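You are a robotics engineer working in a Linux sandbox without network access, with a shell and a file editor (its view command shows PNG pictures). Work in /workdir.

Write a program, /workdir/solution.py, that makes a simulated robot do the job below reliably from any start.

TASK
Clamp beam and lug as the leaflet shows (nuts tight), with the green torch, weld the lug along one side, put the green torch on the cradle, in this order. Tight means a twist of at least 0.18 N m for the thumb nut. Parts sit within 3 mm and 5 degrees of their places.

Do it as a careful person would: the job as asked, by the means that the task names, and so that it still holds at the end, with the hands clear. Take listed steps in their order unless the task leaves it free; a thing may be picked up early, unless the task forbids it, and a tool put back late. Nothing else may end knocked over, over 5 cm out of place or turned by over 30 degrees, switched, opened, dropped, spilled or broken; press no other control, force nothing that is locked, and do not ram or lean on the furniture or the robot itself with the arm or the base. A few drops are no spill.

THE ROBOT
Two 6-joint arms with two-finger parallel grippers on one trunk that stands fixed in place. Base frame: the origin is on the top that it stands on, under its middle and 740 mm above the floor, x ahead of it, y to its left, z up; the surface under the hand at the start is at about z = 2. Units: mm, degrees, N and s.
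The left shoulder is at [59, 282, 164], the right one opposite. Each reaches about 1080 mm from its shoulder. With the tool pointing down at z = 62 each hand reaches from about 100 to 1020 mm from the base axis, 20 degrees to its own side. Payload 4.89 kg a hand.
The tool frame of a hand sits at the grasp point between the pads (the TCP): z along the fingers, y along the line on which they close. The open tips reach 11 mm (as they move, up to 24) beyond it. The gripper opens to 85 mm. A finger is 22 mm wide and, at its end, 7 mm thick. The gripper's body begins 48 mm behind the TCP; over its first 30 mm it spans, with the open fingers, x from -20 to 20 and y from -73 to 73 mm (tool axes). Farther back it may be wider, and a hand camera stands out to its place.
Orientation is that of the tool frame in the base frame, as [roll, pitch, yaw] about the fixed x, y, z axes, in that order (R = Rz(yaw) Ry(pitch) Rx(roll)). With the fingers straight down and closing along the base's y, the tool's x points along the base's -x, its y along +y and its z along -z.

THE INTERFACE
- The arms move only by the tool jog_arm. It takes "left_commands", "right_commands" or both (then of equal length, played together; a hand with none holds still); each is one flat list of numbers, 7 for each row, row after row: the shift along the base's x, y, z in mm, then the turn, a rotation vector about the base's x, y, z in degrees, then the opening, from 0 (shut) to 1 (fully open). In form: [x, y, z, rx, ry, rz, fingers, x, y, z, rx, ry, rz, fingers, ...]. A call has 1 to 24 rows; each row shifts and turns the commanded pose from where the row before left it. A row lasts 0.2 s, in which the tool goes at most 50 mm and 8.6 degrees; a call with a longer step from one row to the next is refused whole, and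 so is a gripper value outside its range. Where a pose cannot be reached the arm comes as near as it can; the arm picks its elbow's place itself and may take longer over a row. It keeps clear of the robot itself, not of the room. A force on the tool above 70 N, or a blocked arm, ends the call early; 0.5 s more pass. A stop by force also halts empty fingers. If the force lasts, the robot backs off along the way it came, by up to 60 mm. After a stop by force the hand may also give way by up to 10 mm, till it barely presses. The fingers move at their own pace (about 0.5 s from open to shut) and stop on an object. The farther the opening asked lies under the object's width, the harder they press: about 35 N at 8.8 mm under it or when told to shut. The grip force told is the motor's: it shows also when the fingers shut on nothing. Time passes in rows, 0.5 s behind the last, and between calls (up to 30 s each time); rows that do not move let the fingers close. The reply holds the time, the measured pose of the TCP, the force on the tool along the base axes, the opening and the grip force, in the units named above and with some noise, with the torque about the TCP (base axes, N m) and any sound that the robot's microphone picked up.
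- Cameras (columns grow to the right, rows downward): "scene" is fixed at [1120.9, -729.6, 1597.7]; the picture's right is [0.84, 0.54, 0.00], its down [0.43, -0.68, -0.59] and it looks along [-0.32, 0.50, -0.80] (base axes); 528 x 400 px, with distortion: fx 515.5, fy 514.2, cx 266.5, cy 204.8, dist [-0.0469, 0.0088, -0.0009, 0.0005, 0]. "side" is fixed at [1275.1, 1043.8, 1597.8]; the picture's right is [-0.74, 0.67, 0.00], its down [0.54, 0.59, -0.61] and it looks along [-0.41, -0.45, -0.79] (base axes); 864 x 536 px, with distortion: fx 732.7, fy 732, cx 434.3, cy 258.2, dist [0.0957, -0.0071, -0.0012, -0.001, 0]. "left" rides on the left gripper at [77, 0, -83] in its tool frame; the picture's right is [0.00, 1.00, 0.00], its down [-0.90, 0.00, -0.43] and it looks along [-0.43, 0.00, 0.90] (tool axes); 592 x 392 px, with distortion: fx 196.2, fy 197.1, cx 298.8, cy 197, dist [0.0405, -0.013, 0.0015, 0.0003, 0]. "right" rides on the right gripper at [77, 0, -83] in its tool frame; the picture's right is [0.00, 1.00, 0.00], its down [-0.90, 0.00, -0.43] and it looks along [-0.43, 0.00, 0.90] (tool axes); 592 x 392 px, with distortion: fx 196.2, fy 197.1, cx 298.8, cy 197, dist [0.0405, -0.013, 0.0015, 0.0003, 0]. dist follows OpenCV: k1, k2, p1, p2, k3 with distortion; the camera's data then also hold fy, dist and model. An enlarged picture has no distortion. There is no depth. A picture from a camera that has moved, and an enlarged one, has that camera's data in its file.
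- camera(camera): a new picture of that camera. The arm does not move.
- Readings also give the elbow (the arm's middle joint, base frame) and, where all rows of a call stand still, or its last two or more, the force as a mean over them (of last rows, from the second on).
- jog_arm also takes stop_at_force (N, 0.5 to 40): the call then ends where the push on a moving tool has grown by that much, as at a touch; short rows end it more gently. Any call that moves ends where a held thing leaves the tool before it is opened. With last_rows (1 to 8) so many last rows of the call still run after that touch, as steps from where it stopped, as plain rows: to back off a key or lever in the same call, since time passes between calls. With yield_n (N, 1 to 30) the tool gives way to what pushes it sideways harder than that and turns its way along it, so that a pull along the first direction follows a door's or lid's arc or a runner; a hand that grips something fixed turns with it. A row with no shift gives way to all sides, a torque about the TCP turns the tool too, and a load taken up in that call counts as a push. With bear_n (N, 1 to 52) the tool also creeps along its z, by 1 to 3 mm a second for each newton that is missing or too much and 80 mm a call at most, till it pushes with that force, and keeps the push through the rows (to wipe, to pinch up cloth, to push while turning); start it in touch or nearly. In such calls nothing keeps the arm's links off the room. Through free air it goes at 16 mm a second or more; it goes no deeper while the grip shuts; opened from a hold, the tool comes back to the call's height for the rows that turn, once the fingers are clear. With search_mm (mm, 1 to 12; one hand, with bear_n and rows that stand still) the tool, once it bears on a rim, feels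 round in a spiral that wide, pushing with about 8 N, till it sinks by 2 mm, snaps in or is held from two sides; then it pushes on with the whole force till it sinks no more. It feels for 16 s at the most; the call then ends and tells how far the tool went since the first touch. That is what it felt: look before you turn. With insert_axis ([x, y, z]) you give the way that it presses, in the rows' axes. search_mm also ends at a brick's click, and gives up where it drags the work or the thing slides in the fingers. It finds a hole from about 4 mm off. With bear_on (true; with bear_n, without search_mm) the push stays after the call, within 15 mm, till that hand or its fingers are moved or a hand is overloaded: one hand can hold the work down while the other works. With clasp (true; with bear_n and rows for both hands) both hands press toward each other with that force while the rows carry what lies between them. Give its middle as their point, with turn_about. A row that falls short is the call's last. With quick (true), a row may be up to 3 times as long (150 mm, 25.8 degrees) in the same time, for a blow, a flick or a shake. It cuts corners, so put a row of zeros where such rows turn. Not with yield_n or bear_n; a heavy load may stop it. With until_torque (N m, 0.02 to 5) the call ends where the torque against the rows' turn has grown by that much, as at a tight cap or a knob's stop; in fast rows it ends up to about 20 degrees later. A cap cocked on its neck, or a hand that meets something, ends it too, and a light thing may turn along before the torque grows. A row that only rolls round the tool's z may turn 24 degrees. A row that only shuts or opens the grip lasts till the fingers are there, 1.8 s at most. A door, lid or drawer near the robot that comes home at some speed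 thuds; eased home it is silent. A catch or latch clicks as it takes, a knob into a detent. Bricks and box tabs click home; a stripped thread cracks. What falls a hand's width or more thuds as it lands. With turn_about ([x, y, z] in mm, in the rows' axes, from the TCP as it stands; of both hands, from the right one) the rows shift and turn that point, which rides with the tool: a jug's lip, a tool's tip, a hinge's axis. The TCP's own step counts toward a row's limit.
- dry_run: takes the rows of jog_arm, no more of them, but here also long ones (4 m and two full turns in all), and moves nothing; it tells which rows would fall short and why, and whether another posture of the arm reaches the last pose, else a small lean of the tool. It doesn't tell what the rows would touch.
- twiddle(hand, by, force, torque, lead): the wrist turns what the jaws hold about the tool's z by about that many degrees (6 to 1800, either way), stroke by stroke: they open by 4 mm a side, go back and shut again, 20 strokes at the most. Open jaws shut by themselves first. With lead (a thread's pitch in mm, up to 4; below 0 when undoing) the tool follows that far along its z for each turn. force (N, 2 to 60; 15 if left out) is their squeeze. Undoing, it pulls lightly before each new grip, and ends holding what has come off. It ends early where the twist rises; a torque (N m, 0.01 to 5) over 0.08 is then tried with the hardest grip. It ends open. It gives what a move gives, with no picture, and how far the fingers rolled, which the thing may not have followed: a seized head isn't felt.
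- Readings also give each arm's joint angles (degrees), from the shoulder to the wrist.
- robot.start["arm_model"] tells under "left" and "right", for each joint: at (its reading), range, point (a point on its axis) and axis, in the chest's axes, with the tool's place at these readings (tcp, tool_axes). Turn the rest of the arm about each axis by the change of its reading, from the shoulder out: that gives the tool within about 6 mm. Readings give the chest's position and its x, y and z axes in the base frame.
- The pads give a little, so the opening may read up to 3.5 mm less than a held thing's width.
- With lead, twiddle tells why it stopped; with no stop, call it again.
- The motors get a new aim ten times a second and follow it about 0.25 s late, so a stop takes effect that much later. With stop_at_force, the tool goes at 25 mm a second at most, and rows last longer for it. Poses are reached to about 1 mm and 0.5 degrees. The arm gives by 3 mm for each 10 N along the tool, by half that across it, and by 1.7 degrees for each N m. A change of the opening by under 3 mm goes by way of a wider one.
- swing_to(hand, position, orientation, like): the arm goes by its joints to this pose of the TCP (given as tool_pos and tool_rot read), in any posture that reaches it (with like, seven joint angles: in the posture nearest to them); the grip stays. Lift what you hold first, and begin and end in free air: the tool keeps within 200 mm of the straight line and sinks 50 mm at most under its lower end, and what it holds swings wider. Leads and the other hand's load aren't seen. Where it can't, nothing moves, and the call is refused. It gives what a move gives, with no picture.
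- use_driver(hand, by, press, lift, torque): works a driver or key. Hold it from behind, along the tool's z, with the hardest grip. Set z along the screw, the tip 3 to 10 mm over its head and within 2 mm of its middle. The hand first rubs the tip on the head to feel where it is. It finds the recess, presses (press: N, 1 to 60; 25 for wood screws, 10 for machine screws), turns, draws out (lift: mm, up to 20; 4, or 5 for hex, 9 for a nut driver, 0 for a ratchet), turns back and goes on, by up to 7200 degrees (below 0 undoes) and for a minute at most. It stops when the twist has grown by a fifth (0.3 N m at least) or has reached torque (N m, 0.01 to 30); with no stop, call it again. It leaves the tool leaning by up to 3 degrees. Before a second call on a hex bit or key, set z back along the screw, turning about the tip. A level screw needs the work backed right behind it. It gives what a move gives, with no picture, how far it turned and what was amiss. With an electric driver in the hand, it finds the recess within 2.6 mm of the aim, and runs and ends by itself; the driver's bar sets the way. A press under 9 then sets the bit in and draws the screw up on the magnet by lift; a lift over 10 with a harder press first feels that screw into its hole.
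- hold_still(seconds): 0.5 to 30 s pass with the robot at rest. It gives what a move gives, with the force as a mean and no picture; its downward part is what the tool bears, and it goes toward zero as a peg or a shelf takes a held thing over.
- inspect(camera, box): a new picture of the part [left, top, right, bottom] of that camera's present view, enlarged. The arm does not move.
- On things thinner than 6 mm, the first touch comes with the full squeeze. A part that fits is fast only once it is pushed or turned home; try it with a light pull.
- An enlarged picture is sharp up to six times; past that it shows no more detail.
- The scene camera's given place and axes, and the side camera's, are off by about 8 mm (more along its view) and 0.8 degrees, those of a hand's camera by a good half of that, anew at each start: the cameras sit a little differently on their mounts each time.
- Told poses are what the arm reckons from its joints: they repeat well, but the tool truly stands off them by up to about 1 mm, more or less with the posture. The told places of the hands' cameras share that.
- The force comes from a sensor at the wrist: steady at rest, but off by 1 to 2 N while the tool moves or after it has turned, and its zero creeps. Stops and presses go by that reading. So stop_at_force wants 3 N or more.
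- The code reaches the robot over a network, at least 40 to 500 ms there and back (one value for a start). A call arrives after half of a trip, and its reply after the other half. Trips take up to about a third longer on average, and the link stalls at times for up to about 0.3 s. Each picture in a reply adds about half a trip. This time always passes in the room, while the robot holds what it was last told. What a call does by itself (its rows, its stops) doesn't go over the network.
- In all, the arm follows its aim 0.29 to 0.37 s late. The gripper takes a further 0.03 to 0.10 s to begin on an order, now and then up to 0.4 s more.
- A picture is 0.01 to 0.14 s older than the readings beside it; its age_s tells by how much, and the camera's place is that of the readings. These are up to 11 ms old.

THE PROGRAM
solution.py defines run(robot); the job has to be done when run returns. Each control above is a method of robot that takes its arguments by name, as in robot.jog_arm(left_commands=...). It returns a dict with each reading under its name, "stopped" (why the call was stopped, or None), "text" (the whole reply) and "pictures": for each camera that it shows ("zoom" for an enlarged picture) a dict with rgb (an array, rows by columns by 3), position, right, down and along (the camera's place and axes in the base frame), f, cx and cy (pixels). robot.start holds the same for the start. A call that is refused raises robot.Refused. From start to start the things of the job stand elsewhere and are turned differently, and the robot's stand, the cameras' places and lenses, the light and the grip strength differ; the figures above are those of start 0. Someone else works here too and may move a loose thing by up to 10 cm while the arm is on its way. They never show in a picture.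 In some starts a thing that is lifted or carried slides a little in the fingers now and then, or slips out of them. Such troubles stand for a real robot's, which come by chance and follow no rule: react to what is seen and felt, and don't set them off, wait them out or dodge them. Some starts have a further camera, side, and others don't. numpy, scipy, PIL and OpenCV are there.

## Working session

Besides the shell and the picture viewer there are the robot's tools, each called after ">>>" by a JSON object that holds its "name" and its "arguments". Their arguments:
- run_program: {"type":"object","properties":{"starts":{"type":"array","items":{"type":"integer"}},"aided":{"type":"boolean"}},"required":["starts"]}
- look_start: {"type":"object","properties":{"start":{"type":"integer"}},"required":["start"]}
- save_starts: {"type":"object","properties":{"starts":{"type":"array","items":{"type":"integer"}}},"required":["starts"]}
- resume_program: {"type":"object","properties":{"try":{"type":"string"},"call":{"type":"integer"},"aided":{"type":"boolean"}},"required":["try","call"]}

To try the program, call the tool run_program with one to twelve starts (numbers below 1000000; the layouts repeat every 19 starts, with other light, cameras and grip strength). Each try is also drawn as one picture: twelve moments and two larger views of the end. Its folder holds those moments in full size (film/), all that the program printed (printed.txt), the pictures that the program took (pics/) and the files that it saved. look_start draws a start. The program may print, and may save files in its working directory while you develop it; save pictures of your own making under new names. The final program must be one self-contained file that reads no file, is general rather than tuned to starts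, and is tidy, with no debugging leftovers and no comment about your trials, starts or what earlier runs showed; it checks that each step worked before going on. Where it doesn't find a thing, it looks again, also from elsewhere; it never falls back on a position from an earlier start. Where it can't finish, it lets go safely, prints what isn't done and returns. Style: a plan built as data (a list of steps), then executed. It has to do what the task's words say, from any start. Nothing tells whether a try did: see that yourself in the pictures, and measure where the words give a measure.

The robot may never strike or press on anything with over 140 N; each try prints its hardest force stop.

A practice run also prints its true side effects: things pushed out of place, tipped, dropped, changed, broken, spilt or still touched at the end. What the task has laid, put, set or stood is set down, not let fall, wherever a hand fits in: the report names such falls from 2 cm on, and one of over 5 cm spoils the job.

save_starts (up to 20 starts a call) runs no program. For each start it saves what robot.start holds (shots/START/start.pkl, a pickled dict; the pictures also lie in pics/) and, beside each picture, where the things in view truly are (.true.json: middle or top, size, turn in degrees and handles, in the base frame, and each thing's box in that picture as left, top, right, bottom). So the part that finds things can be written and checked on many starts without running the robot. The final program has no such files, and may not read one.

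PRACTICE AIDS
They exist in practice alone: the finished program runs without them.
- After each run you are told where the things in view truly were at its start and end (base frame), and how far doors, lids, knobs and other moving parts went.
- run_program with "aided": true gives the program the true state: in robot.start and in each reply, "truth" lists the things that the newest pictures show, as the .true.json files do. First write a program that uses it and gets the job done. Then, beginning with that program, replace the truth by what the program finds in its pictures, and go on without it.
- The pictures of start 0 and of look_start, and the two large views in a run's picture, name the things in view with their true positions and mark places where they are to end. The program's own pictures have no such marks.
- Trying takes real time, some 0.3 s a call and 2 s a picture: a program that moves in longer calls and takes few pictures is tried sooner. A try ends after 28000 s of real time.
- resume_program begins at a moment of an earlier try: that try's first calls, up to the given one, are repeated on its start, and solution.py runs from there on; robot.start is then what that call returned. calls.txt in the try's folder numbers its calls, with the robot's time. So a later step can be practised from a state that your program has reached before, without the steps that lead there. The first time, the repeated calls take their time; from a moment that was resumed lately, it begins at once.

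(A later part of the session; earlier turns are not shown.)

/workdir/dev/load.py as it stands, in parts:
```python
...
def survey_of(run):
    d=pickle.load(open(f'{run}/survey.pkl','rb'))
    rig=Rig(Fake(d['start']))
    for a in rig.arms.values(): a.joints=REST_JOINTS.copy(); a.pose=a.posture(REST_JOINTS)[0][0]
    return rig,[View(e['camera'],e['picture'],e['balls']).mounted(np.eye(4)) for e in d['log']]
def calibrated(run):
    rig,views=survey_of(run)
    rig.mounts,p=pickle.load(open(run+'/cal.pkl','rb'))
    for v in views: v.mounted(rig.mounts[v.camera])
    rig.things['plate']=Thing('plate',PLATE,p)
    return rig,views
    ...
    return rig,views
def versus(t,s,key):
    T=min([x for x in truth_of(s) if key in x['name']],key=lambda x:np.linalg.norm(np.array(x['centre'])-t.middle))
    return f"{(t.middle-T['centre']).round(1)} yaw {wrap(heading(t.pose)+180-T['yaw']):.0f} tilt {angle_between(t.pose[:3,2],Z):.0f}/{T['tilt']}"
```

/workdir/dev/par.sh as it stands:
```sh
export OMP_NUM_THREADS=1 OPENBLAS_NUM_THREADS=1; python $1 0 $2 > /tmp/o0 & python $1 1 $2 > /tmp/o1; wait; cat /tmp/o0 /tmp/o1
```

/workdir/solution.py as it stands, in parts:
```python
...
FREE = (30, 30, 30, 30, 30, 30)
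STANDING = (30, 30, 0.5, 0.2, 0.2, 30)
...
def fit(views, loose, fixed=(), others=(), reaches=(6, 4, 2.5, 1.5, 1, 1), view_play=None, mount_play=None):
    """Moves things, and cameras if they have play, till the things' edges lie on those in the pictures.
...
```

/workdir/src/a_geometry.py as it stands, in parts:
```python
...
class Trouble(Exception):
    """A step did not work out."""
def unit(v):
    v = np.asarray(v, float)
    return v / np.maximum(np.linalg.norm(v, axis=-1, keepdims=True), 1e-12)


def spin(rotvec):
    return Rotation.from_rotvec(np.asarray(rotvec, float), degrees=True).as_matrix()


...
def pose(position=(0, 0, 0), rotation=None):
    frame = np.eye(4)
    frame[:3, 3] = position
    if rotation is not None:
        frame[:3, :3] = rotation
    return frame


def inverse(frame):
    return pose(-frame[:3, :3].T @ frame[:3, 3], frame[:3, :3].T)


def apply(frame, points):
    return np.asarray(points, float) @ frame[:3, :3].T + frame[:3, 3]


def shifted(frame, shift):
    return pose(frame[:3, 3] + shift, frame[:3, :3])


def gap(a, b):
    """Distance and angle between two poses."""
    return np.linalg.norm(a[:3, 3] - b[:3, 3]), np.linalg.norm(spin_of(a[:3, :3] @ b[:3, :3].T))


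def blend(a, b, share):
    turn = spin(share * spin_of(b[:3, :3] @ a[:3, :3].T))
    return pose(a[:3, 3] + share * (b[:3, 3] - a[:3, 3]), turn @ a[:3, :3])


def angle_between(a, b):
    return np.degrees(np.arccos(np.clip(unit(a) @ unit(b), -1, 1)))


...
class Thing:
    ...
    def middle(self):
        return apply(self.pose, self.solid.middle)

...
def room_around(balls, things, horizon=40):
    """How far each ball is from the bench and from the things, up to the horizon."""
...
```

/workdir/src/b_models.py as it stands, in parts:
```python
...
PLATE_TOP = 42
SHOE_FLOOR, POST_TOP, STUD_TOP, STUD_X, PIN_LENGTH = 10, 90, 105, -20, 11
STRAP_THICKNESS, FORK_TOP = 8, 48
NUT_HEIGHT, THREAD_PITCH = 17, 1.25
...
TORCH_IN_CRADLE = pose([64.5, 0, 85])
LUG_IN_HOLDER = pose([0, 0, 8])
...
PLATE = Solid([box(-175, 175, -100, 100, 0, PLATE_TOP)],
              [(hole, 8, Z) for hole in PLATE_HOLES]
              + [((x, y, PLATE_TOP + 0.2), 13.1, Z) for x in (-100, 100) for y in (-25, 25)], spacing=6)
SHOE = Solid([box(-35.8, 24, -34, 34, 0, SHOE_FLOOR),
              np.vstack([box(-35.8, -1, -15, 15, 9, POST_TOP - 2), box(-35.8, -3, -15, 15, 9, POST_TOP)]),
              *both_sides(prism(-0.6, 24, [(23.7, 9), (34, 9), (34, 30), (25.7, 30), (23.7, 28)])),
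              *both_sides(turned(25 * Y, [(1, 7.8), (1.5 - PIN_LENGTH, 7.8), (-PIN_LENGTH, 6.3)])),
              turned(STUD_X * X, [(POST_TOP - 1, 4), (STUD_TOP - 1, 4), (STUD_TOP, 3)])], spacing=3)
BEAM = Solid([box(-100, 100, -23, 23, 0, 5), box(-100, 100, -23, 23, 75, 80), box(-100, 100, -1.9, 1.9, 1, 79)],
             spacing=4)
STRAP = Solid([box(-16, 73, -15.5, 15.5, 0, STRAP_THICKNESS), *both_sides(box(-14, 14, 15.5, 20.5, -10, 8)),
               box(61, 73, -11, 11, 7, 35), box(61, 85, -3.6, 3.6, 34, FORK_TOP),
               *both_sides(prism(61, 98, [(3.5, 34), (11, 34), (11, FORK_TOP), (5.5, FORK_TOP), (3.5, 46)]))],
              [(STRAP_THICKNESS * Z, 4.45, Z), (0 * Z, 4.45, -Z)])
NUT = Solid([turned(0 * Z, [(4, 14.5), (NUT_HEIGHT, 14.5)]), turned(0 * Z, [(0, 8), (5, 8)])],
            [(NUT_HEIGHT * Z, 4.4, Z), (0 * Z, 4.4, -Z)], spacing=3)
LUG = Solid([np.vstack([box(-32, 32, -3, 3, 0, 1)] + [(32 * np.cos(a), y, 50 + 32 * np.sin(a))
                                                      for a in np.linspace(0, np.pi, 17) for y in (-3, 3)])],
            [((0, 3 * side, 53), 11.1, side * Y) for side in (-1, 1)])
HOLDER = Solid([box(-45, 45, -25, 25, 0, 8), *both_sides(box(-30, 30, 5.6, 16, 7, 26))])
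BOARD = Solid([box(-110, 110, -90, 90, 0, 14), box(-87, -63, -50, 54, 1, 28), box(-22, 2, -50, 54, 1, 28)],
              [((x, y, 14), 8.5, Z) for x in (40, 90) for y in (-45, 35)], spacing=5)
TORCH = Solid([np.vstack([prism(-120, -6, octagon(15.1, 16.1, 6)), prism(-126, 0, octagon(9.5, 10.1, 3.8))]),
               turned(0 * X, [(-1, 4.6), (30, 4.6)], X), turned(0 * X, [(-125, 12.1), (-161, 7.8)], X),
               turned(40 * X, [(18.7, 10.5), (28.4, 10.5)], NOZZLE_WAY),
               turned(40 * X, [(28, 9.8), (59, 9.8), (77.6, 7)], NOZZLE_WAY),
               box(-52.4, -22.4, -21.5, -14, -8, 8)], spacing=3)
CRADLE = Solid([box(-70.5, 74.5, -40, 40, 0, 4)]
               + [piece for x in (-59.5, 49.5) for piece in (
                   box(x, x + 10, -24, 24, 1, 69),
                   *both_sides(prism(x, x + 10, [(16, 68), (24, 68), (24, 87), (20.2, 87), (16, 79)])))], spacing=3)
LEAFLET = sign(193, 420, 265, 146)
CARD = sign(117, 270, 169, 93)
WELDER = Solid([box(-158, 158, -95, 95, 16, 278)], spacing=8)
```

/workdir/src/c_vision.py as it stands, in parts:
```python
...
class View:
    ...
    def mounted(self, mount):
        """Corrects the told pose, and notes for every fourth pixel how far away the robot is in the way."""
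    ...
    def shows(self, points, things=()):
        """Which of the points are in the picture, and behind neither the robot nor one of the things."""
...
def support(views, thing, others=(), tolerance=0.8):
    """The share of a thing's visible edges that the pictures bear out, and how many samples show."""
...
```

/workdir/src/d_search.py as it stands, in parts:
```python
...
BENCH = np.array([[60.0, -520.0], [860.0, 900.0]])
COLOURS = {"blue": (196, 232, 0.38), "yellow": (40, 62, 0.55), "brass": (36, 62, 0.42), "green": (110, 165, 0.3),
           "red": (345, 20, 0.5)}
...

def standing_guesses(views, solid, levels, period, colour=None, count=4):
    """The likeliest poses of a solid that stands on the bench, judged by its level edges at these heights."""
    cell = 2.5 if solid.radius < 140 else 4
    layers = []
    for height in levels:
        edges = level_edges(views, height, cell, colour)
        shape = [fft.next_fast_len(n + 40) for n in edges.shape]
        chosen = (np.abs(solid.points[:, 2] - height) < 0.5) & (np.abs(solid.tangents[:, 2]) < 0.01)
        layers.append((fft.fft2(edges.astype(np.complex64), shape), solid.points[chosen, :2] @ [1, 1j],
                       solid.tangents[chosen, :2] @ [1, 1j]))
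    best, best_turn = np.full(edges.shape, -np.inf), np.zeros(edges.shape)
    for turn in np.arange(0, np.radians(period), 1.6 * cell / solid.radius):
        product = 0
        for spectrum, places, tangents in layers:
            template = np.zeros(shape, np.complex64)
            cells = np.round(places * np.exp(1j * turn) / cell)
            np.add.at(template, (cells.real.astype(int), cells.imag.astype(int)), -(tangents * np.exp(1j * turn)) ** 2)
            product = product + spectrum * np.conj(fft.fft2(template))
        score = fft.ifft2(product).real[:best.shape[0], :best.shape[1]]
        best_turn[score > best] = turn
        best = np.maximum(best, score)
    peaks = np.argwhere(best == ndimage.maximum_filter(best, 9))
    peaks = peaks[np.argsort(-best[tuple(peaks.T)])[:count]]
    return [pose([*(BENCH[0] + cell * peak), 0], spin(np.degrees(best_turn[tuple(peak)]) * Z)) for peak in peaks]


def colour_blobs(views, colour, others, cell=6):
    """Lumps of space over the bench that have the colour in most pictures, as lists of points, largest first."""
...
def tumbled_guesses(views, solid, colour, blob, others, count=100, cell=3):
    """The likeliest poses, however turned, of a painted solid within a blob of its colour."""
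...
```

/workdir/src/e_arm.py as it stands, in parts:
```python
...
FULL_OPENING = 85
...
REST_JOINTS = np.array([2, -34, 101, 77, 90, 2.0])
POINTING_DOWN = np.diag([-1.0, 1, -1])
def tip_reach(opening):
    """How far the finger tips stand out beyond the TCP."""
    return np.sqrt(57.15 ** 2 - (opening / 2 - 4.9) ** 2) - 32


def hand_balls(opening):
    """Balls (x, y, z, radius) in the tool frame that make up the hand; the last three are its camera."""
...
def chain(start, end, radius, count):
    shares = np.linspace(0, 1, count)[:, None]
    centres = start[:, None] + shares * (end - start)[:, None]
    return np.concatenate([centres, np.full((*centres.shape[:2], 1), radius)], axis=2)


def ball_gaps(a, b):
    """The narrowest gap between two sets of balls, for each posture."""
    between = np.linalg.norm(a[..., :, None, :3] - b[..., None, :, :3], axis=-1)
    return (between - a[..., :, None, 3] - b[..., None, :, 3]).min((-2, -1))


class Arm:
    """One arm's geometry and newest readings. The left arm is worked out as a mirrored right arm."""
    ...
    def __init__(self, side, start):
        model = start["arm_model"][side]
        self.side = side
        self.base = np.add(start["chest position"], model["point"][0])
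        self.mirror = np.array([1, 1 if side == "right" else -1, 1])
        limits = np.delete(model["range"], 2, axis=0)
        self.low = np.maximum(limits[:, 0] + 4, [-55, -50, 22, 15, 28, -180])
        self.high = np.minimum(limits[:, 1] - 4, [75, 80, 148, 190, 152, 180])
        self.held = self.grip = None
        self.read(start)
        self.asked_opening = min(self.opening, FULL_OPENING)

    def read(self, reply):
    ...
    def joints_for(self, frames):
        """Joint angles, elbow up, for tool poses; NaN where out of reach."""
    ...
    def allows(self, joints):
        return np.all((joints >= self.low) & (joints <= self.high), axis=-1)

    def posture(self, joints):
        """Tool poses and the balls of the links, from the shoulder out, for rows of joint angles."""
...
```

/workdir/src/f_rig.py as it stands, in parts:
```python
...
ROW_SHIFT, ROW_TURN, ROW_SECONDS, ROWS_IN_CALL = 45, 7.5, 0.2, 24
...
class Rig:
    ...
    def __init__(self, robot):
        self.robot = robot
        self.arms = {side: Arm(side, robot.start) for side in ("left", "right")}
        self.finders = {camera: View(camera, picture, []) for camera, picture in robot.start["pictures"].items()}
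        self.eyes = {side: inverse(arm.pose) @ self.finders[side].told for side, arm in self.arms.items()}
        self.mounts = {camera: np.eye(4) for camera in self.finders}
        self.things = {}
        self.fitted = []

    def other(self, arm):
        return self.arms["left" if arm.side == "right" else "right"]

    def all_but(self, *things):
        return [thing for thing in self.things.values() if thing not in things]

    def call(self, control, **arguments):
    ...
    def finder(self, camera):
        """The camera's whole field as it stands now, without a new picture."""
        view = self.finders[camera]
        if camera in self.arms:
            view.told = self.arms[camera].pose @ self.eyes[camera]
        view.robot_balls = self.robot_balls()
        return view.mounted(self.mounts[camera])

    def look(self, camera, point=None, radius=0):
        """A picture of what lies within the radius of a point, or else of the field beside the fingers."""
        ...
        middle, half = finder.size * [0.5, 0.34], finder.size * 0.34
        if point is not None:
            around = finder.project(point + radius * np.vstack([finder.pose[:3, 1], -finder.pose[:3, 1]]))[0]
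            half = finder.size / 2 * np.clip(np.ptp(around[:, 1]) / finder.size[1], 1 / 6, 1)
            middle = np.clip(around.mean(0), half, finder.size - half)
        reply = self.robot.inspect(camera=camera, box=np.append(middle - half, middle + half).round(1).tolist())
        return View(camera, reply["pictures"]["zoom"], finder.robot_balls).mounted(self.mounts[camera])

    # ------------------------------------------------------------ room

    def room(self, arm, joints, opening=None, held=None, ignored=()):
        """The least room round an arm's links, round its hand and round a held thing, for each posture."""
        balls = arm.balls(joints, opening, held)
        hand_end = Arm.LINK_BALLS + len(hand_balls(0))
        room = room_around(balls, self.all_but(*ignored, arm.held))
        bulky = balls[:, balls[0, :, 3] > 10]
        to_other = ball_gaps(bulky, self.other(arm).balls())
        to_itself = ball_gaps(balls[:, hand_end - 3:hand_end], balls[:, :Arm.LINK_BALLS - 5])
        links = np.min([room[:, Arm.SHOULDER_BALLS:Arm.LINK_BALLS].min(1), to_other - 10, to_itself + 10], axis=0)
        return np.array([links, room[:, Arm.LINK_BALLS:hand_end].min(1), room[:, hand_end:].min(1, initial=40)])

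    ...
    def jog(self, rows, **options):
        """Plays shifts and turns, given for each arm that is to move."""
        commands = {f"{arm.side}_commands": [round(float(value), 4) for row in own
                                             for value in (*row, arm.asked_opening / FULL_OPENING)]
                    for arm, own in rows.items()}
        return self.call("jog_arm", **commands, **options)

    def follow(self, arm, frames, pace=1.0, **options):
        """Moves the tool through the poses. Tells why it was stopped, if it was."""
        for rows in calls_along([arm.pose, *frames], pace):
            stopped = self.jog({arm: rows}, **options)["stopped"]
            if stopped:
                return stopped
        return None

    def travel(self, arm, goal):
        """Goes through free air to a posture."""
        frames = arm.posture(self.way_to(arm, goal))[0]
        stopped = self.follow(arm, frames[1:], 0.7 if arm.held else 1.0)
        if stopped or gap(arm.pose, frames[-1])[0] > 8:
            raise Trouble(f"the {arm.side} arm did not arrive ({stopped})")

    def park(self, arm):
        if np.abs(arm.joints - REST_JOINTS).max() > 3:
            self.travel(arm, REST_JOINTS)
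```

```bash
cd /workdir && python - <<'E'
s=open('src/d_search.py').read()
s=s.replace('''def standing_guesses(views, solid, levels, period, colour=None, count=4):
    """The likeliest poses of a solid that stands on the bench, judged by its level edges at these heights."""
    cell = 2.5 if solid.radius < 140 else 4
''','''def standing_guesses(views, solid, levels, period, colour=None, rest=np.eye(4), count=6):
    """The likeliest poses of a solid at rest on the bench, judged by its level edges at these heights."""
    cell = 2.5 if solid.radius < 140 else 4
    points, ways = apply(rest, solid.points), solid.tangents @ rest[:3, :3].T
''')
s=s.replace('''        chosen = (np.abs(solid.points[:, 2] - height) < 0.5) & (np.abs(solid.tangents[:, 2]) < 0.01)
        layers.append((fft.fft2(edges.astype(np.complex64), shape), solid.points[chosen, :2] @ [1, 1j],
                       solid.tangents[chosen, :2] @ [1, 1j]))''','''        level = (np.abs(points[:, 2] - height) < 0.5) & (np.abs(ways[:, 2]) < 0.01)
        layers.append((fft.fft2(np.complex64(edges), shape), points[level, :2] @ [1, 1j], ways[level, :2] @ [1, 1j]))''')
s=s.replace('''    return [pose([*(BENCH[0] + cell * peak), 0], spin(np.degrees(best_turn[tuple(peak)]) * Z)) for peak in peaks]''','''    return [pose([*(BENCH[0] + cell * peak), 0], spin(np.degrees(best_turn[tuple(peak)]) * Z)) @ rest for peak in peaks]''')
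s=s.replace('"brass": (36, 62, 0.42)','"brass": (30, 62, 0.45)')
open('src/d_search.py','w').write(s)
s=open('src/f_rig.py').read()
s=s.replace('''        self.things = {}
        self.fitted = []
''','''        self.things = []
        self.fitted = []
        self.homes = {}
''')
s=s.replace('''        return [thing for thing in self.things.values() if thing not in things]
''','''        return [thing for thing in self.things if thing not in things]

    def one(self, name):
        return next(thing for thing in self.things if thing.name == name)
''')
s=s.replace('''    def room(self, arm, joints, opening=None, held=None, ignored=()):
        """The least room round an arm's links, round its hand and round a held thing, for each posture."""
        balls = arm.balls(joints, opening, held)
        hand_end = Arm.LINK_BALLS + len(hand_balls(0))
        room = room_around(balls, self.all_but(*ignored, arm.held))
        bulky = balls[:, balls[0, :, 3] > 10]
        to_other = ball_gaps(bulky, self.other(arm).balls())
''','''    def room(self, arm, joints, opening=None, held=None, things=None, other_joints=None):
        """The least room round an arm's links, round its hand and round a held thing, for each posture."""
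        balls, others = arm.balls(joints, opening, held), self.other(arm).balls(other_joints)
        hand_end = Arm.LINK_BALLS + len(hand_balls(0))
        room = room_around(balls, things or self.all_but(arm.held))
        to_other = ball_gaps(balls[:, balls[0, :, 3] > 11], others[:, others[0, :, 3] > 11])
''')
s=s.replace('''    # ------------------------------------------------------------ room
''','''    def views_of(self, thing, margin=20):
        """Close pictures of a thing from each camera that has it in sight."""
        others = self.all_but(thing)
        points = apply(thing.pose, thing.solid.points)
        return [self.look(camera, thing.middle, thing.solid.radius + margin) for camera in self.finders
                if self.finder(camera).shows(points, others).mean() > 0.3]

    # ------------------------------------------------------------ room
''')
s=s.replace('''            if stopped:
                return stopped
        return None
''','''            self.check_hold(arm)
            if stopped:
                return stopped
        return None

    def check_hold(self, arm):
        if arm.held and arm.opening < arm.held_width - 3:
            name, arm.held = arm.held.name, None
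            raise Trouble(f"the {name} slipped out of the fingers")

    def move(self, arm, goal, pace=0.5):
        """Goes straight to a pose, with nothing expected in the way."""
        stopped = self.follow(arm, [goal], pace)
        if stopped or gap(arm.pose, goal)[0] > 6:
            raise Trouble(f"the {arm.side} arm did not arrive ({stopped})")

    def settle(self, arm, goal):
        """Goes straight to a pose and takes out what is left of the miss."""
        self.move(arm, goal, 0.3)
        for _ in range(3):
            distance, angle = gap(arm.pose, goal)
            if distance > 0.3 or angle > 0.2:
                self.move(arm, blend(arm.pose, goal, 0.8))

    def feel_to(self, arm, goal, force, speed):
        """Creeps to a pose, in mm a second, or till the tool meets something. Gives how far short it stopped."""
        way = unit(goal[:3, 3] - arm.pose[:3, 3])
        self.follow(arm, [goal], speed * ROW_SECONDS / ROW_SHIFT, stop_at_force=force)
        return (goal[:3, 3] - arm.pose[:3, 3]) @ way

    def set_fingers(self, arm, opening):
        arm.asked_opening = min(opening, FULL_OPENING)
        self.jog({arm: np.zeros((1, 6))})
''')
s=s.replace('''        """Goes through free air to a posture."""
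''','''        """Goes through free air to a posture."""
        if not arm.allows(goal):
            raise Trouble(f"a place is out of the {arm.side} arm's reach")
''')
open('src/f_rig.py','w').write(s)
s=open('src/e_arm.py').read()
s=s.replace("self.held = self.grip = None","self.held = self.grip = self.held_width = self.held_from = None")
open('src/e_arm.py','w').write(s)
E
cat > src/g_survey.py <<'E'


# ---------------------------------------------------------------- looking the bench over

SURE, PLAUSIBLE = 0.58, 0.45
HAND_MOUNT_PLAY = np.array([5, 5, 6, 0.6, 0.6, 0.6])
FIXED_MOUNT_PLAY = np.array([8, 8, 18, 0.9, 0.9, 0.9])
VIEW_PLAY = (0.3, 0.3, 0.3, 0.04, 0.04, 0.04)
PARTS = ("beam", "shoe", "shoe", "strap", "strap", "nut", "nut", "lug", "torch")


def station(position, yaw, lean=(0, 0, 0)):
    return pose(position, spin(lean) @ spin(yaw * Z) @ POINTING_DOWN)


STATIONS = {"left": [station((540, 380, 290), -90, (18, 0, 0)), station((530, 320, 290), 80, (18, 0, 0)),
                     station((590, 270, 290), 160, (0, 8, 0))],
            "right": [station((540, -150, 300), -90), station((550, -130, 300), 90, (-5, 0, 0)),
                      station((500, 130, 290), 90, (20, 0, 0)), station((590, 70, 290), 150, (12, 8, 0))]}


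def by_edges(levels, period, colour=None, rest=np.eye(4)):
    return lambda rig, views, thing: standing_guesses(views, thing.solid, levels, period, colour, rest)


def by_paint(colour):
    def guesses(rig, views, thing):
        others = rig.all_but(thing)
        blobs = [blob for blob in colour_blobs(views, colour, others)[:3] if len(blob) > 100]
        for blob in blobs:
            yield from tumbled_guesses(views, thing.solid, colour, blob, others)
    return guesses


def by_host(host, offset):
    return lambda rig, views, thing: [rig.one(host).pose @ turn_by(yaw) @ offset for yaw in (0, 180)]


def turn_by(yaw):
    return pose(rotation=spin(yaw * Z))


def on_its_side(height):
    return pose(height * Z, spin(90 * X))


SEARCHES = {
    "leaflet": (LEAFLET, [by_edges([0, 265], 360)]),
    "card": (CARD, [by_edges([0, 169], 360)]),
    "welder": (WELDER, [by_edges([16, 278], 180, "red")]),
    "board": (BOARD, [by_edges([14, 28], 360)]),
    "holder": (HOLDER, [by_edges([8, 26], 180)]),
    "cradle": (CRADLE, [by_edges([4], 180)]),
    "beam": (BEAM, [by_edges([floor + 80], 180, rest=pose(floor * Z)) for floor in (0, PLATE_TOP)]
             + [by_edges([floor + 46], 180, rest=on_its_side(floor + 23)) for floor in (0, PLATE_TOP)]),
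    "shoe": (SHOE, [by_paint("blue")]),
    "strap": (STRAP, [by_paint("yellow")]),
    "nut": (NUT, [by_edges([floor + NUT_HEIGHT], 1, "brass", pose(floor * Z)) for floor in (0, PLATE_TOP, 14)]),
    "lug": (LUG, [by_host("holder", LUG_IN_HOLDER)]
            + [by_edges([floor + 6], 360, rest=on_its_side(floor + 3)) for floor in (0, PLATE_TOP)]),
    "torch": (TORCH, [by_host("cradle", TORCH_IN_CRADLE), by_paint("green")]),
}


def find(rig, views, thing):
    """Searches the pictures for a thing, and notes it among the known things if it is there."""
    guesses = (guess for search in SEARCHES[thing.name][1] for guess in search(rig, views, thing))
    if thing.pose is not None:
        guesses = itertools.chain([thing.pose], guesses)
    score, found = best_fit(views, thing, guesses, FREE if thing.name in PARTS else STANDING, rig.all_but(thing), SURE)
    if score > PLAUSIBLE:
        thing.pose = found
        rig.things = [*rig.all_but(thing), thing]
    return score > PLAUSIBLE


def bench_views(rig):
    """The bench, half by half, from the fixed cameras."""
    return [rig.look(camera, np.array([450, y, 70]), 350)
            for camera in rig.finders if camera not in rig.arms for y in (-90, 380)]


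def tour(rig, offset=(0, 0, 0)):
    """Pictures of the bench from all cameras, those on the hands at several stations."""
    for side in ("right", "left"):
        rig.arms[side].asked_opening = FULL_OPENING
        rig.park(rig.arms[side])
    views = [rig.look("left"), rig.look("right"), *bench_views(rig)]
    for side, stations in STATIONS.items():
        arm = rig.arms[side]
        for frame in stations:
            rig.travel(arm, arm.joints_for(shifted(frame, offset * arm.mirror))[0])
            views.append(rig.look(side))
        rig.park(arm)
    return views


def find_all(rig, views, things):
    """Finds the things, if need be with further pictures from elsewhere."""
    for offset in (None, (0, 0, 0), (40, 40, 30), (-50, 10, 20)):
        if offset and things:
            views = views[-8:] + tour(rig, offset)
        things = [thing for thing in things if not find(rig, views, thing)]
    if things:
        raise Trouble(f"the {things[0].name} is nowhere to be seen")


def calibrate(rig, views, landmarks, share):
    """Works out how the cameras sit on their mounts, from things that stand level on the bench."""
    plays = {camera: share * (HAND_MOUNT_PLAY if camera in rig.arms else FIXED_MOUNT_PLAY) for camera in rig.mounts}
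    corrections = fit(views, dict.fromkeys(landmarks, STANDING), others=rig.things, reaches=(6, 5, 4, 3, 2, 1.5, 1, 1),
                      view_play=VIEW_PLAY, mount_plays=plays)
    rig.mounts = {camera: mount @ corrections[camera] for camera, mount in rig.mounts.items()}
    for view in views:
        view.mounted(rig.mounts[view.camera])


def survey(rig):
    """Finds the plate, tunes the cameras on it, and then finds everything else."""
    rig.things = []
    views = tour(rig)
    plate = Thing("plate", PLATE, standing_guesses(views[:1], PLATE, [PLATE_TOP], 180)[0])
    calibrate(rig, views, [plate], 1)
    if support(views, plate)[0] < SURE:
        rig.mounts = dict.fromkeys(rig.mounts, np.eye(4))
        raise Trouble("the plate is nowhere to be seen")
    rig.things.append(plate)
    for name in ("leaflet", "card", "board"):
        find(rig, views, Thing(name, SEARCHES[name][0], None))
    calibrate(rig, views, [thing for thing in rig.things if thing.name in ("plate", "board")], 0.3)
    find(rig, views, Thing("welder", WELDER, None))
    find_all(rig, views, [Thing(name, SEARCHES[name][0], None) for name in ("holder", "cradle")])
    find_all(rig, views, [Thing(name, SEARCHES[name][0], None) for name in PARTS])
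    rig.homes = {thing.name: thing.pose for thing in rig.things}
E
sed -i 's/CRADLE = Solid(\[box(-70.5, 74.5/CRADLE = Solid([box(-72.5, 72.5/' src/b_models.py
python - <<'E'
s=open('/workdir/dev/load.py').read()
s=s[:s.index('def calibrated')]+s[s.index('def versus'):]
open('/workdir/dev/load.py','w').write(s)
E
cat > /tmp/a.py <<'E'
exec(open('/workdir/dev/load.py').read())
_bf=best_fit
def best_fit(views,thing,*a):
    t=time.time(); r=_bf(views,thing,*a); S.append(f'{thing.name} {r[0]:.2f}'); return r
for run in sorted(glob.glob('runs/007*'))[int(sys.argv[1])::2]:
    rig,views=survey_of(run); t=time.time(); s=int(run[-2:]); S=[]
    tour=lambda *a: views
    try: survey(rig)
    except Trouble as e: print(e)
    print(s,round(time.time()-t),' '.join(S))
    print('     ',*[x.name+' '+versus(x,s,x.name+('' if x.name!='torch' else '')) for x in rig.things if x.name in('nut','lug','torch')])
    pickle.dump((rig.mounts,[(x.name,x.pose) for x in rig.things]),open(run+'/world.pkl','wb'))
E
sh dev/par.sh /tmp/a.py
```

```text
19 33 leaflet 0.63 card 0.81 board 0.70 welder 0.58 holder 0.61 cradle 0.57 beam 0.77 shoe 0.65 shoe 0.65 strap 0.66 strap 0.67 nut 0.83 nut 0.83 lug 0.63 torch 0.61
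      nut [ 0.3  0.4 -0.4] yaw -132 tilt 2/0 nut [ 0.3  0.6 -0.6] yaw 80 tilt 5/0 lug [0.  1.2 0.7] yaw -180 tilt 1/0 torch [-0.4  3.8  1.5] yaw -90 tilt 1/0
21 33 leaflet 0.68 card 0.79 board 0.78 welder 0.45 holder 0.62 cradle 0.59 beam 0.82 shoe 0.71 shoe 0.67 strap 0.71 strap 0.71 nut 0.89 nut 0.86 lug 0.67 torch 0.66
      nut [-1.7  0.8 -1. ] yaw 69 tilt 2/0 nut [-1.3  1.2 -1.2] yaw -121 tilt 2/0 lug [-1.8 -0.2 -0.3] yaw -179 tilt 0/0 torch [-2.8  4.   0.4] yaw -90 tilt 0/0
23 32 leaflet 0.71 card 0.82 board 0.72 welder 0.53 holder 0.62 cradle 0.59 beam 0.74 shoe 0.66 shoe 0.66 strap 0.70 strap 0.65 nut 0.90 nut 0.88 lug 0.69 torch 0.61
      nut [-0.1 -0.3 -1. ] yaw -111 tilt 3/0 nut [-1.  -0.  -1.1] yaw -175 tilt 4/0 lug [-0.7 -0.7  0.1] yaw -180 tilt 0/0 torch [-2.2  2.9  0.3] yaw -90 tilt 0/0
26 36 leaflet 0.75 card 0.88 board 0.63 welder 0.46 holder 0.62 cradle 0.62 beam 0.76 shoe 0.65 shoe 0.73 strap 0.72 strap 0.67 nut 0.85 nut 0.72 lug 0.65 torch 0.64
      nut [-0.3 -0.3 -1.1] yaw 59 tilt 3/0 nut [-0.4 -0.7 -1.4] yaw 147 tilt 4/0 lug [-0.6 -0.1 -0.3] yaw -180 tilt 0/0 torch [-1.7  2.3  0.4] yaw -90 tilt 0/0
29 39 leaflet 0.71 card 0.90 board 0.73 welder 0.61 holder 0.64 cradle 0.61 beam 0.82 shoe 0.74 shoe 0.61 strap 0.72 strap 0.72 nut 0.88 nut 0.55 lug 0.64 torch 0.62
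      nut [-1.2  1.  -1.1] yaw 41 tilt 1/0 nut [-1.8  1.8 -1.6] yaw -110 tilt 5/0 lug [-1.   0.6 -0.1] yaw -180 tilt 0/0 torch [-1.8  4.   1. ] yaw -90 tilt 1/0
32 35 leaflet 0.70 card 0.81 board 0.81 welder 0.54 holder 0.60 cradle 0.63 beam 0.78 shoe 0.66 shoe 0.65 strap 0.69 strap 0.66 nut 0.76 nut 0.84 lug 0.68 torch 0.65
      nut [-0.7  0.2 -1.6] yaw -136 tilt 2/0 nut [-0.4 -1.1 -1.2] yaw -105 tilt 2/0 lug [-0.9 -0.5 -0.2] yaw -180 tilt 0/0 torch [-1.7  2.9  0.1] yaw -90 tilt 0/0
the plate is nowhere to be seen
20 2 
     
22 32 leaflet 0.67 card 0.86 board 0.71 welder 0.64 holder 0.63 cradle 0.60 beam 0.77 shoe 0.70 shoe 0.73 strap 0.75 strap 0.72 nut 0.90 nut 0.89 lug 0.69 torch 0.65
      nut [-0.1  0.7 -0.8] yaw 65 tilt 1/0 nut [ 0.3  0.1 -0.7] yaw 102 tilt 1/0 lug [-0.7  0.3 -0.2] yaw -180 tilt 0/0 torch [-1.6  4.   0.6] yaw -90 tilt 0/0
24 31 leaflet 0.79 card 0.86 board 0.66 welder 0.62 holder 0.60 cradle 0.61 beam 0.69 shoe 0.74 shoe 0.65 strap 0.71 strap 0.70 nut 0.87 nut 0.83 lug 0.77 torch 0.63
      nut [ 0.  -0.6 -0.4] yaw -126 tilt 1/0 nut [ 0.4 -0.3 -0.4] yaw -151 tilt 2/0 lug [ 0.3 -0.6 -0.3] yaw -180 tilt 1/0 torch [-0.7  3.   0.8] yaw -90 tilt 0/0
27 31 leaflet 0.66 card 0.84 board 0.79 welder 0.61 holder 0.64 cradle 0.64 beam 0.78 shoe 0.71 shoe 0.64 strap 0.67 strap 0.68 nut 0.91 nut 0.89 lug 0.68 torch 0.65
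      nut [ 0.4 -0.4 -0.5] yaw 131 tilt 1/0 nut [ 0.3 -0.6 -0.7] yaw -13 tilt 2/0 lug [ 0.3 -0.9 -0.2] yaw -180 tilt 0/0 torch [-0.5  2.7  0.3] yaw -90 tilt 0/0
31 46 leaflet 0.65 card 0.85 board 0.84 welder 0.65 holder 0.63 cradle 0.62 beam 0.80 shoe 0.70 shoe 0.69 strap 0.75 strap 0.75 nut 0.89 nut 0.90 lug 0.72 torch 0.66
      nut [-0.3 -0.3 -0.8] yaw -60 tilt 1/0 nut [-0.7 -0.1 -0.8] yaw 178 tilt 2/0 lug [-0.7 -0.1  0. ] yaw -180 tilt 0/0 torch [-1.7  3.5  0.5] yaw -90 tilt 0/0
33 43 leaflet 0.71 card 0.85 board 0.67 welder 0.49 holder 0.58 cradle 0.59 beam 0.74 shoe 0.66 shoe 0.65 strap 0.69 strap 0.69 nut 0.83 nut 0.86 lug 0.68 torch 0.65
      nut [ 0.5  0.4 -1.1] yaw -15 tilt 3/0 nut [ 0.1 -0.4 -0.9] yaw 72 tilt 0/0 lug [0.3 0.5 0.3] yaw -180 tilt 1/0 torch [-0.4  4.   0.6] yaw -90 tilt 1/0
```

```bash
cd /workdir && cat > src/h_grasps.py <<'E'


# ---------------------------------------------------------------- choosing arm, grasp and place

APPROACH = pose(-70 * Z)
DETOUR_COST = 4


@dataclass
class Grasp:
    """The tool's pose in the thing's frame. Only a precise grasp is good for fitting the thing into its seat."""
    pose: np.ndarray
    width: float
    cost: float
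    precise: bool


def grasps_at(point, closing, width, depth, leans, cost=0.0, precise=True):
    """Grasps with the tips so deep past a point, leaning about the closing line, with the camera on either side."""
    grasps = []
    for lean, side in itertools.product(leans, (closing, -closing)):
        along = spin(lean * closing) @ -Z
        axes = np.column_stack([np.cross(side, along), side, along])
        grasps.append(Grasp(pose(point + (depth - tip_reach(width)) * along, axes), width, cost, precise))
    return grasps


def beside_plate(rest, yaws):
    return [pose([x, y, 0]) @ turn_by(yaw) @ rest for x in (-170, -85, 0, 85, 170) for y in (-170, 170) for yaw in yaws]


@dataclass
class Kind:
    """How a part is handled. Its seat and its stops for a change of grip are poses in the plate's frame."""
    grasps: list
    seat: np.ndarray
    lead_in: float
    stops: list = field(default_factory=list)
    turns: tuple = (0,)


BEAM_TOP = PLATE_TOP + POST_TOP
KINDS = {
    "shoe": Kind(grasps_at((-18, 0, 66), Y, 30, 16, (0, 15, -15, 30, -30))
                 + grasps_at((-13, 0, 62), Y, 30, 14, (35, 45, 55, 65, 80, 90), 0.1)
                 + grasps_at((-18, 0, 62), Y, 30, 14, (-45, -60), 0.1)
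                 + grasps_at((-18.4, 0, 68), X, 34.8, 16, (0, 20, -20), 0.3)
                 + grasps_at((-18.4, 0, 66), X, 34.8, 8, (45, -45), 0.5),
                 pose([-100, 0, PLATE_TOP]), PIN_LENGTH,
                 [pose([x, y, PLATE_TOP]) @ turn_by(yaw) for x, y, yaws in (
                     (-150, 0, (0, 180)), (150, 0, (0, 180)), (0, 0, (0, 180)), (-125, -25, (90, -90)),
                     (125, 25, (90, -90))) for yaw in yaws]),
    "beam": Kind(grasps_at((0, 0, 77), Y, 46, 17, (0, 15, -15, 30, -30)), pose((PLATE_TOP + SHOE_FLOOR) * Z), 80),
    "strap": Kind(grasps_at((0, 0, 3), Y, 41, 9, (0,)) + grasps_at((0, 0, 3), Y, 41, 7, (10, -10), 0.1)
                  + grasps_at((0, 0, 3), Y, 41, 5, (25, -25), 0.8)
                  + grasps_at((72, 0, 38), Y, 22, 14, (0, 20, -20, 40, -40), 0.5, False)
                  + grasps_at((79.5, 0, 41), X, 37, 2, (35, -35, 50, -50, 130, -130), 1, False)
                  + grasps_at((0, 0, 0), Y, 41, 9, (180, 150, -150, 120, -120, 60, -60), 2, False),
                  pose([STUD_X - 100, 0, BEAM_TOP]), STUD_TOP - POST_TOP,
                  beside_plate(pose([-41, 0, 12.2], spin(9.6 * Y)), (0, 90, 180, 270))),
    "nut": Kind(grasps_at((0, 0, 10.5), Y, 29, 6, (0,))[:1], pose([STUD_X - 100, 0, PLATE_TOP + STUD_TOP]), 0,
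                beside_plate(np.eye(4), (0,)), tuple(range(0, 360, 30))),
    "lug": Kind(grasps_at((0, 0, 68), Y, 6, 16, (0, 15, -15, 30, -30, 42, -42))
                + grasps_at((0, 0, 42), X, 64, -9, (45, -45), 1, False), pose(BEAM_TOP * Z), FORK_TOP),
}


@dataclass
class Stance:
    """A hand at a thing, wherever the thing is or is to go."""
    cost: float
    place: np.ndarray = None
    opening: float = 0


@dataclass
class Transfer:
    arm: Arm
    thing: Thing
    grasp: Grasp
    take: Stance
    leave: Stance
    final: bool
    cost: float


def crowding(room, least, ample):
    """A cost that grows from nothing where there is ample room to no end where there is too little."""
    return np.inf if room < least else 3 * (max(ample - room, 0) / (ample - least)) ** 2


def shoulder_push(rig, arm, joints):
    """How far the shoulder would shove a sign in these postures."""
    return -room_around(arm.posture(joints)[1][:, :Arm.SHOULDER_BALLS], rig.things, 0).min()


def best_stance(rig, arm, thing, place, grasp):
    kind = KINDS[thing.name]
    best = Stance(np.inf)
    for frame in (place @ turn_by(yaw) for yaw in kind.turns):
        tool = frame @ grasp.pose
        joints = arm.joints_for([tool, blend(tool, tool @ APPROACH, 0.3), tool @ APPROACH,
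                                 shifted(tool, (kind.lead_in + 40) * Z)])
        lean = angle_between(tool[:3, 2], -Z)
        if lean > 62 or not arm.allows(joints).all():
            continue
        cost = (lean / 45) ** 2 + 0.3 * (joints[0, 5] / 170) ** 2 + shoulder_push(rig, arm, joints) / 30
        for spare, extra in ((9, 0), (5, 0.3)):
            opening = min(grasp.width + 2 * spare, FULL_OPENING)
            links, hand, _ = rig.room(arm, joints, opening, None, rig.all_but(thing), REST_JOINTS).min(1)
            total = cost + extra + crowding(links, 2, 22) + crowding(hand, 1, 7)
            if total < best.cost:
                best = Stance(total, frame, opening)
            if hand >= 7 or links < 2:
                break
    return best


def free_seats(rig, name):
    seats = [rig.one("plate").pose @ turn_by(yaw) @ KINDS[name].seat for yaw in (0, 180)]
    return [seat for seat in seats
            if not any(thing.name == name and gap(thing.pose, seat)[0] < 30 for thing in rig.fitted)]


def free_stops(rig, thing):
    if thing.name == "lug":
        return by_host("holder", LUG_IN_HOLDER)(rig, [], thing)
    stops = [rig.one("plate").pose @ stop for stop in KINDS[thing.name].stops]
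    others = rig.all_but(thing, *[rig.one("plate")] * (thing.name == "shoe"))
    return [stop for stop in stops
            if min(other.solid.distance(apply(inverse(other.pose) @ stop, thing.solid.points)).min()
                   for other in others) > 10]


def choose_transfer(rig, name):
    """The best way to bring a loose part of this name to a seat, or else to a stop on the way there."""
    grasps = KINDS[name].grasps
    stances = {}

    def stance(arm, thing, place, grasp):
        key = arm.side, id(thing), place.tobytes(), id(grasp)
        if key not in stances:
            stances[key] = best_stance(rig, arm, thing, place, grasp)
        return stances[key]

    def transfers(thing, origin, goals, final, later=0.0):
        for arm, grasp in itertools.product(rig.arms.values(), grasps):
            if (grasp.precise or not final) and stance(arm, thing, origin, grasp).cost < np.inf:
                for goal in goals:
                    take, leave = stance(arm, thing, origin, grasp), stance(arm, thing, goal, grasp)
                    yield Transfer(arm, thing, grasp, take, leave, final, grasp.cost + take.cost + leave.cost + later)

    loose = [thing for thing in rig.things if thing.name == name and thing not in rig.fitted]
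    seats = free_seats(rig, name)
    options = [option for thing in loose for option in transfers(thing, thing.pose, seats, True)]
    if min([option.cost for option in options], default=np.inf) > DETOUR_COST + 1.5:
        for thing in loose:
            for stop in free_stops(rig, thing):
                later = min([option.cost for option in transfers(thing, stop, seats, True)], default=np.inf)
                options += transfers(thing, thing.pose, [stop], False, DETOUR_COST + later)
    best = min(options, key=lambda option: option.cost, default=None)
    if best is None or best.cost == np.inf:
        raise Trouble(f"no hand can take the {name} as it lies")
    return best
E
cat >> dev/load.py <<'E'
def world(run):
    rig,views=survey_of(run)
    rig.mounts,T=pickle.load(open(run+'/world.pkl','rb'))
    rig.things=[Thing(n,PLATE if n=='plate' else SEARCHES[n][0],p) for n,p in T]
    for v in views: v.mounted(rig.mounts[v.camera])
    return rig,views
def tell(m):
    a,b=m.take.place@m.grasp.pose,m.leave.place@m.grasp.pose
    return f"{m.thing.name} {m.thing.middle[:2].round()} {m.arm.side[0]} w{m.grasp.width:.0f} {'' if m.final else 'STOP'} to {m.leave.place[:2,3].round()} cost {m.cost:.1f} ({m.take.cost:.1f} {m.leave.cost:.1f}) lean {angle_between(a[:3,2],-Z):.0f} {angle_between(b[:3,2],-Z):.0f}"
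E
cat > /tmp/b.py <<'E'
exec(open('/workdir/dev/load.py').read())
for run in sorted(glob.glob('runs/007*'))[int(sys.argv[1])::2]:
    rig,views=world(run)
    if not rig.things: continue
    print(run)
    for name in ('shoe','shoe','beam','strap','strap','nut','nut','lug'):
        for k in range(3):
            t=time.time()
            try: m=choose_transfer(rig,name)
            except Trouble as e: print('   ',e); break
            if name in('shoe','strap') or m.cost>3.5: print('   ',tell(m),f'{time.time()-t:.0f}s')
            m.thing.pose=m.leave.place
            if m.final: rig.fitted.append(m.thing); break
E
sh dev/par.sh /tmp/b.py
```

```text
runs/007_start19
    no hand can take the shoe as it lies
    no hand can take the shoe as it lies
    strap [666. -40.] l w41  to [489. 131.] cost 0.4 (0.1 0.2) lean 13 10 0s
    strap [ 587. -180.] l w41  to [490. 371.] cost 2.2 (0.1 2.0) lean 13 10 0s
    no hand can take the nut as it lies
    no hand can take the nut as it lies
runs/007_start21
    shoe [ 409. -150.] r w30  to [489. 250.] cost 0.0 (0.0 0.0) lean 3 0 1s
    no hand can take the shoe as it lies
    strap [651. -63.] l w41  to [489.  30.] cost 0.1 (0.0 0.0) lean 9 0 0s
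    strap [364.  12.] r w22 STOP to [319. 109.] cost 7.6 (2.9 0.1) lean 10 10 4s
    strap [319. 152.] l w41  to [489. 270.] cost 0.2 (0.1 0.1) lean 10 0 0s
runs/007_start23
    shoe [670. -70.] l w30  to [489.  50.] cost 0.1 (0.0 0.0) lean 4 0 1s
    shoe [ 659. -261.] l w30  to [489. 250.] cost 0.3 (0.1 0.2) lean 15 15 0s
    strap [ 395. -198.] r w41  to [489.  30.] cost 0.1 (0.1 0.0) lean 10 0 0s
    strap [373. -47.] l w41  to [489. 270.] cost 0.1 (0.1 0.1) lean 9 0 0s
    no hand can take the nut as it lies
runs/007_start26
    shoe [610. -85.] l w30  to [490. 300.] cost 0.1 (0.0 0.1) lean 0 0 1s
    no hand can take the shoe as it lies
    strap [470. -95.] l w41  to [490. 320.] cost 0.1 (0.0 0.1) lean 1 0 0s
    strap [356. 256.] r w22 STOP to [320. 244.] cost 5.0 (0.4 0.1) lean 9 10 3s
    strap [320. 287.] r w41  to [490.  80.] cost 0.1 (0.1 0.0) lean 10 0 0s
    no hand can take the nut as it lies
runs/007_start29
    shoe [610. -34.] l w30  to [489. 151.] cost 0.2 (0.0 0.1) lean 0 0 1s
    no hand can take the shoe as it lies
    strap [ 379. -100.] r w41  to [489. 131.] cost 0.1 (0.1 0.0) lean 10 0 1s
    strap [350. 119.] l w41  to [489. 371.] cost 3.1 (3.0 0.1) lean 10 0 0s
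    no hand can take the nut as it lies
    no hand can take the nut as it lies
runs/007_start32
    no hand can take the shoe as it lies
    no hand can take the shoe as it lies
    strap [ 404. -115.] l w41  to [489. 319.] cost 0.1 (0.0 0.1) lean 10 0 0s
    strap [ 685. -133.] l w22 STOP to [360. 199.] cost 4.7 (0.1 0.1) lean 10 10 2s
    strap [317. 199.] l w41  to [489.  79.] cost 0.1 (0.0 0.0) lean 10 0 0s
    no hand can take the nut as it lies
runs/007_start22
    shoe [ 610. -119.] l w30  to [490. 350.] cost 0.1 (0.0 0.1) lean 0 0 1s
    no hand can take the shoe as it lies
    strap [ 539. -123.] l w41  to [490. 130.] cost 0.1 (0.0 0.1) lean 0 0 0s
    strap [ 395. -105.] l w41  to [490. 370.] cost 0.2 (0.1 0.1) lean 10 0 0s
    no hand can take the nut as it lies
runs/007_start24
    shoe [681. -15.] l w30  to [490. 200.] cost 0.1 (0.0 0.1) lean 4 0 1s
    no hand can take the shoe as it lies
    strap [553. -33.] l w41  to [490. 180.] cost 0.1 (0.0 0.1) lean 4 0 0s
    strap [ 635. -153.] l w41  to [490. 420.] cost 0.4 (0.1 0.2) lean 10 10 0s
    no hand can take the nut as it lies
    no hand can take the nut as it lies
runs/007_start27
    no hand can take the shoe as it lies
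    no hand can take the shoe as it lies
    strap [302. 341.] r w41  to [491. 129.] cost 0.2 (0.1 0.0) lean 10 0 0s
    no hand can take the strap as it lies
    no hand can take the nut as it lies
runs/007_start31
    no hand can take the shoe as it lies
    no hand can take the shoe as it lies
    strap [ 382. -202.] l w41  to [490.  30.] cost 0.4 (0.4 0.0) lean 10 0 1s
    strap [376. -90.] l w41  to [489. 270.] cost 0.8 (0.6 0.1) lean 0 10 0s
runs/007_start33
    shoe [691. -18.] l w30  to [490. 350.] cost 0.1 (0.0 0.1) lean 2 0 1s
    shoe [672. -78.] l w30  to [490. 150.] cost 1.6 (0.4 1.1) lean 30 45 0s
    strap [387. -17.] l w41  to [490. 370.] cost 0.2 (0.1 0.1) lean 10 0 1s
    strap [527. -28.] l w41  to [489. 130.] cost 0.4 (0.3 0.1) lean 0 0 0s
    no hand can take the nut as it lies
```

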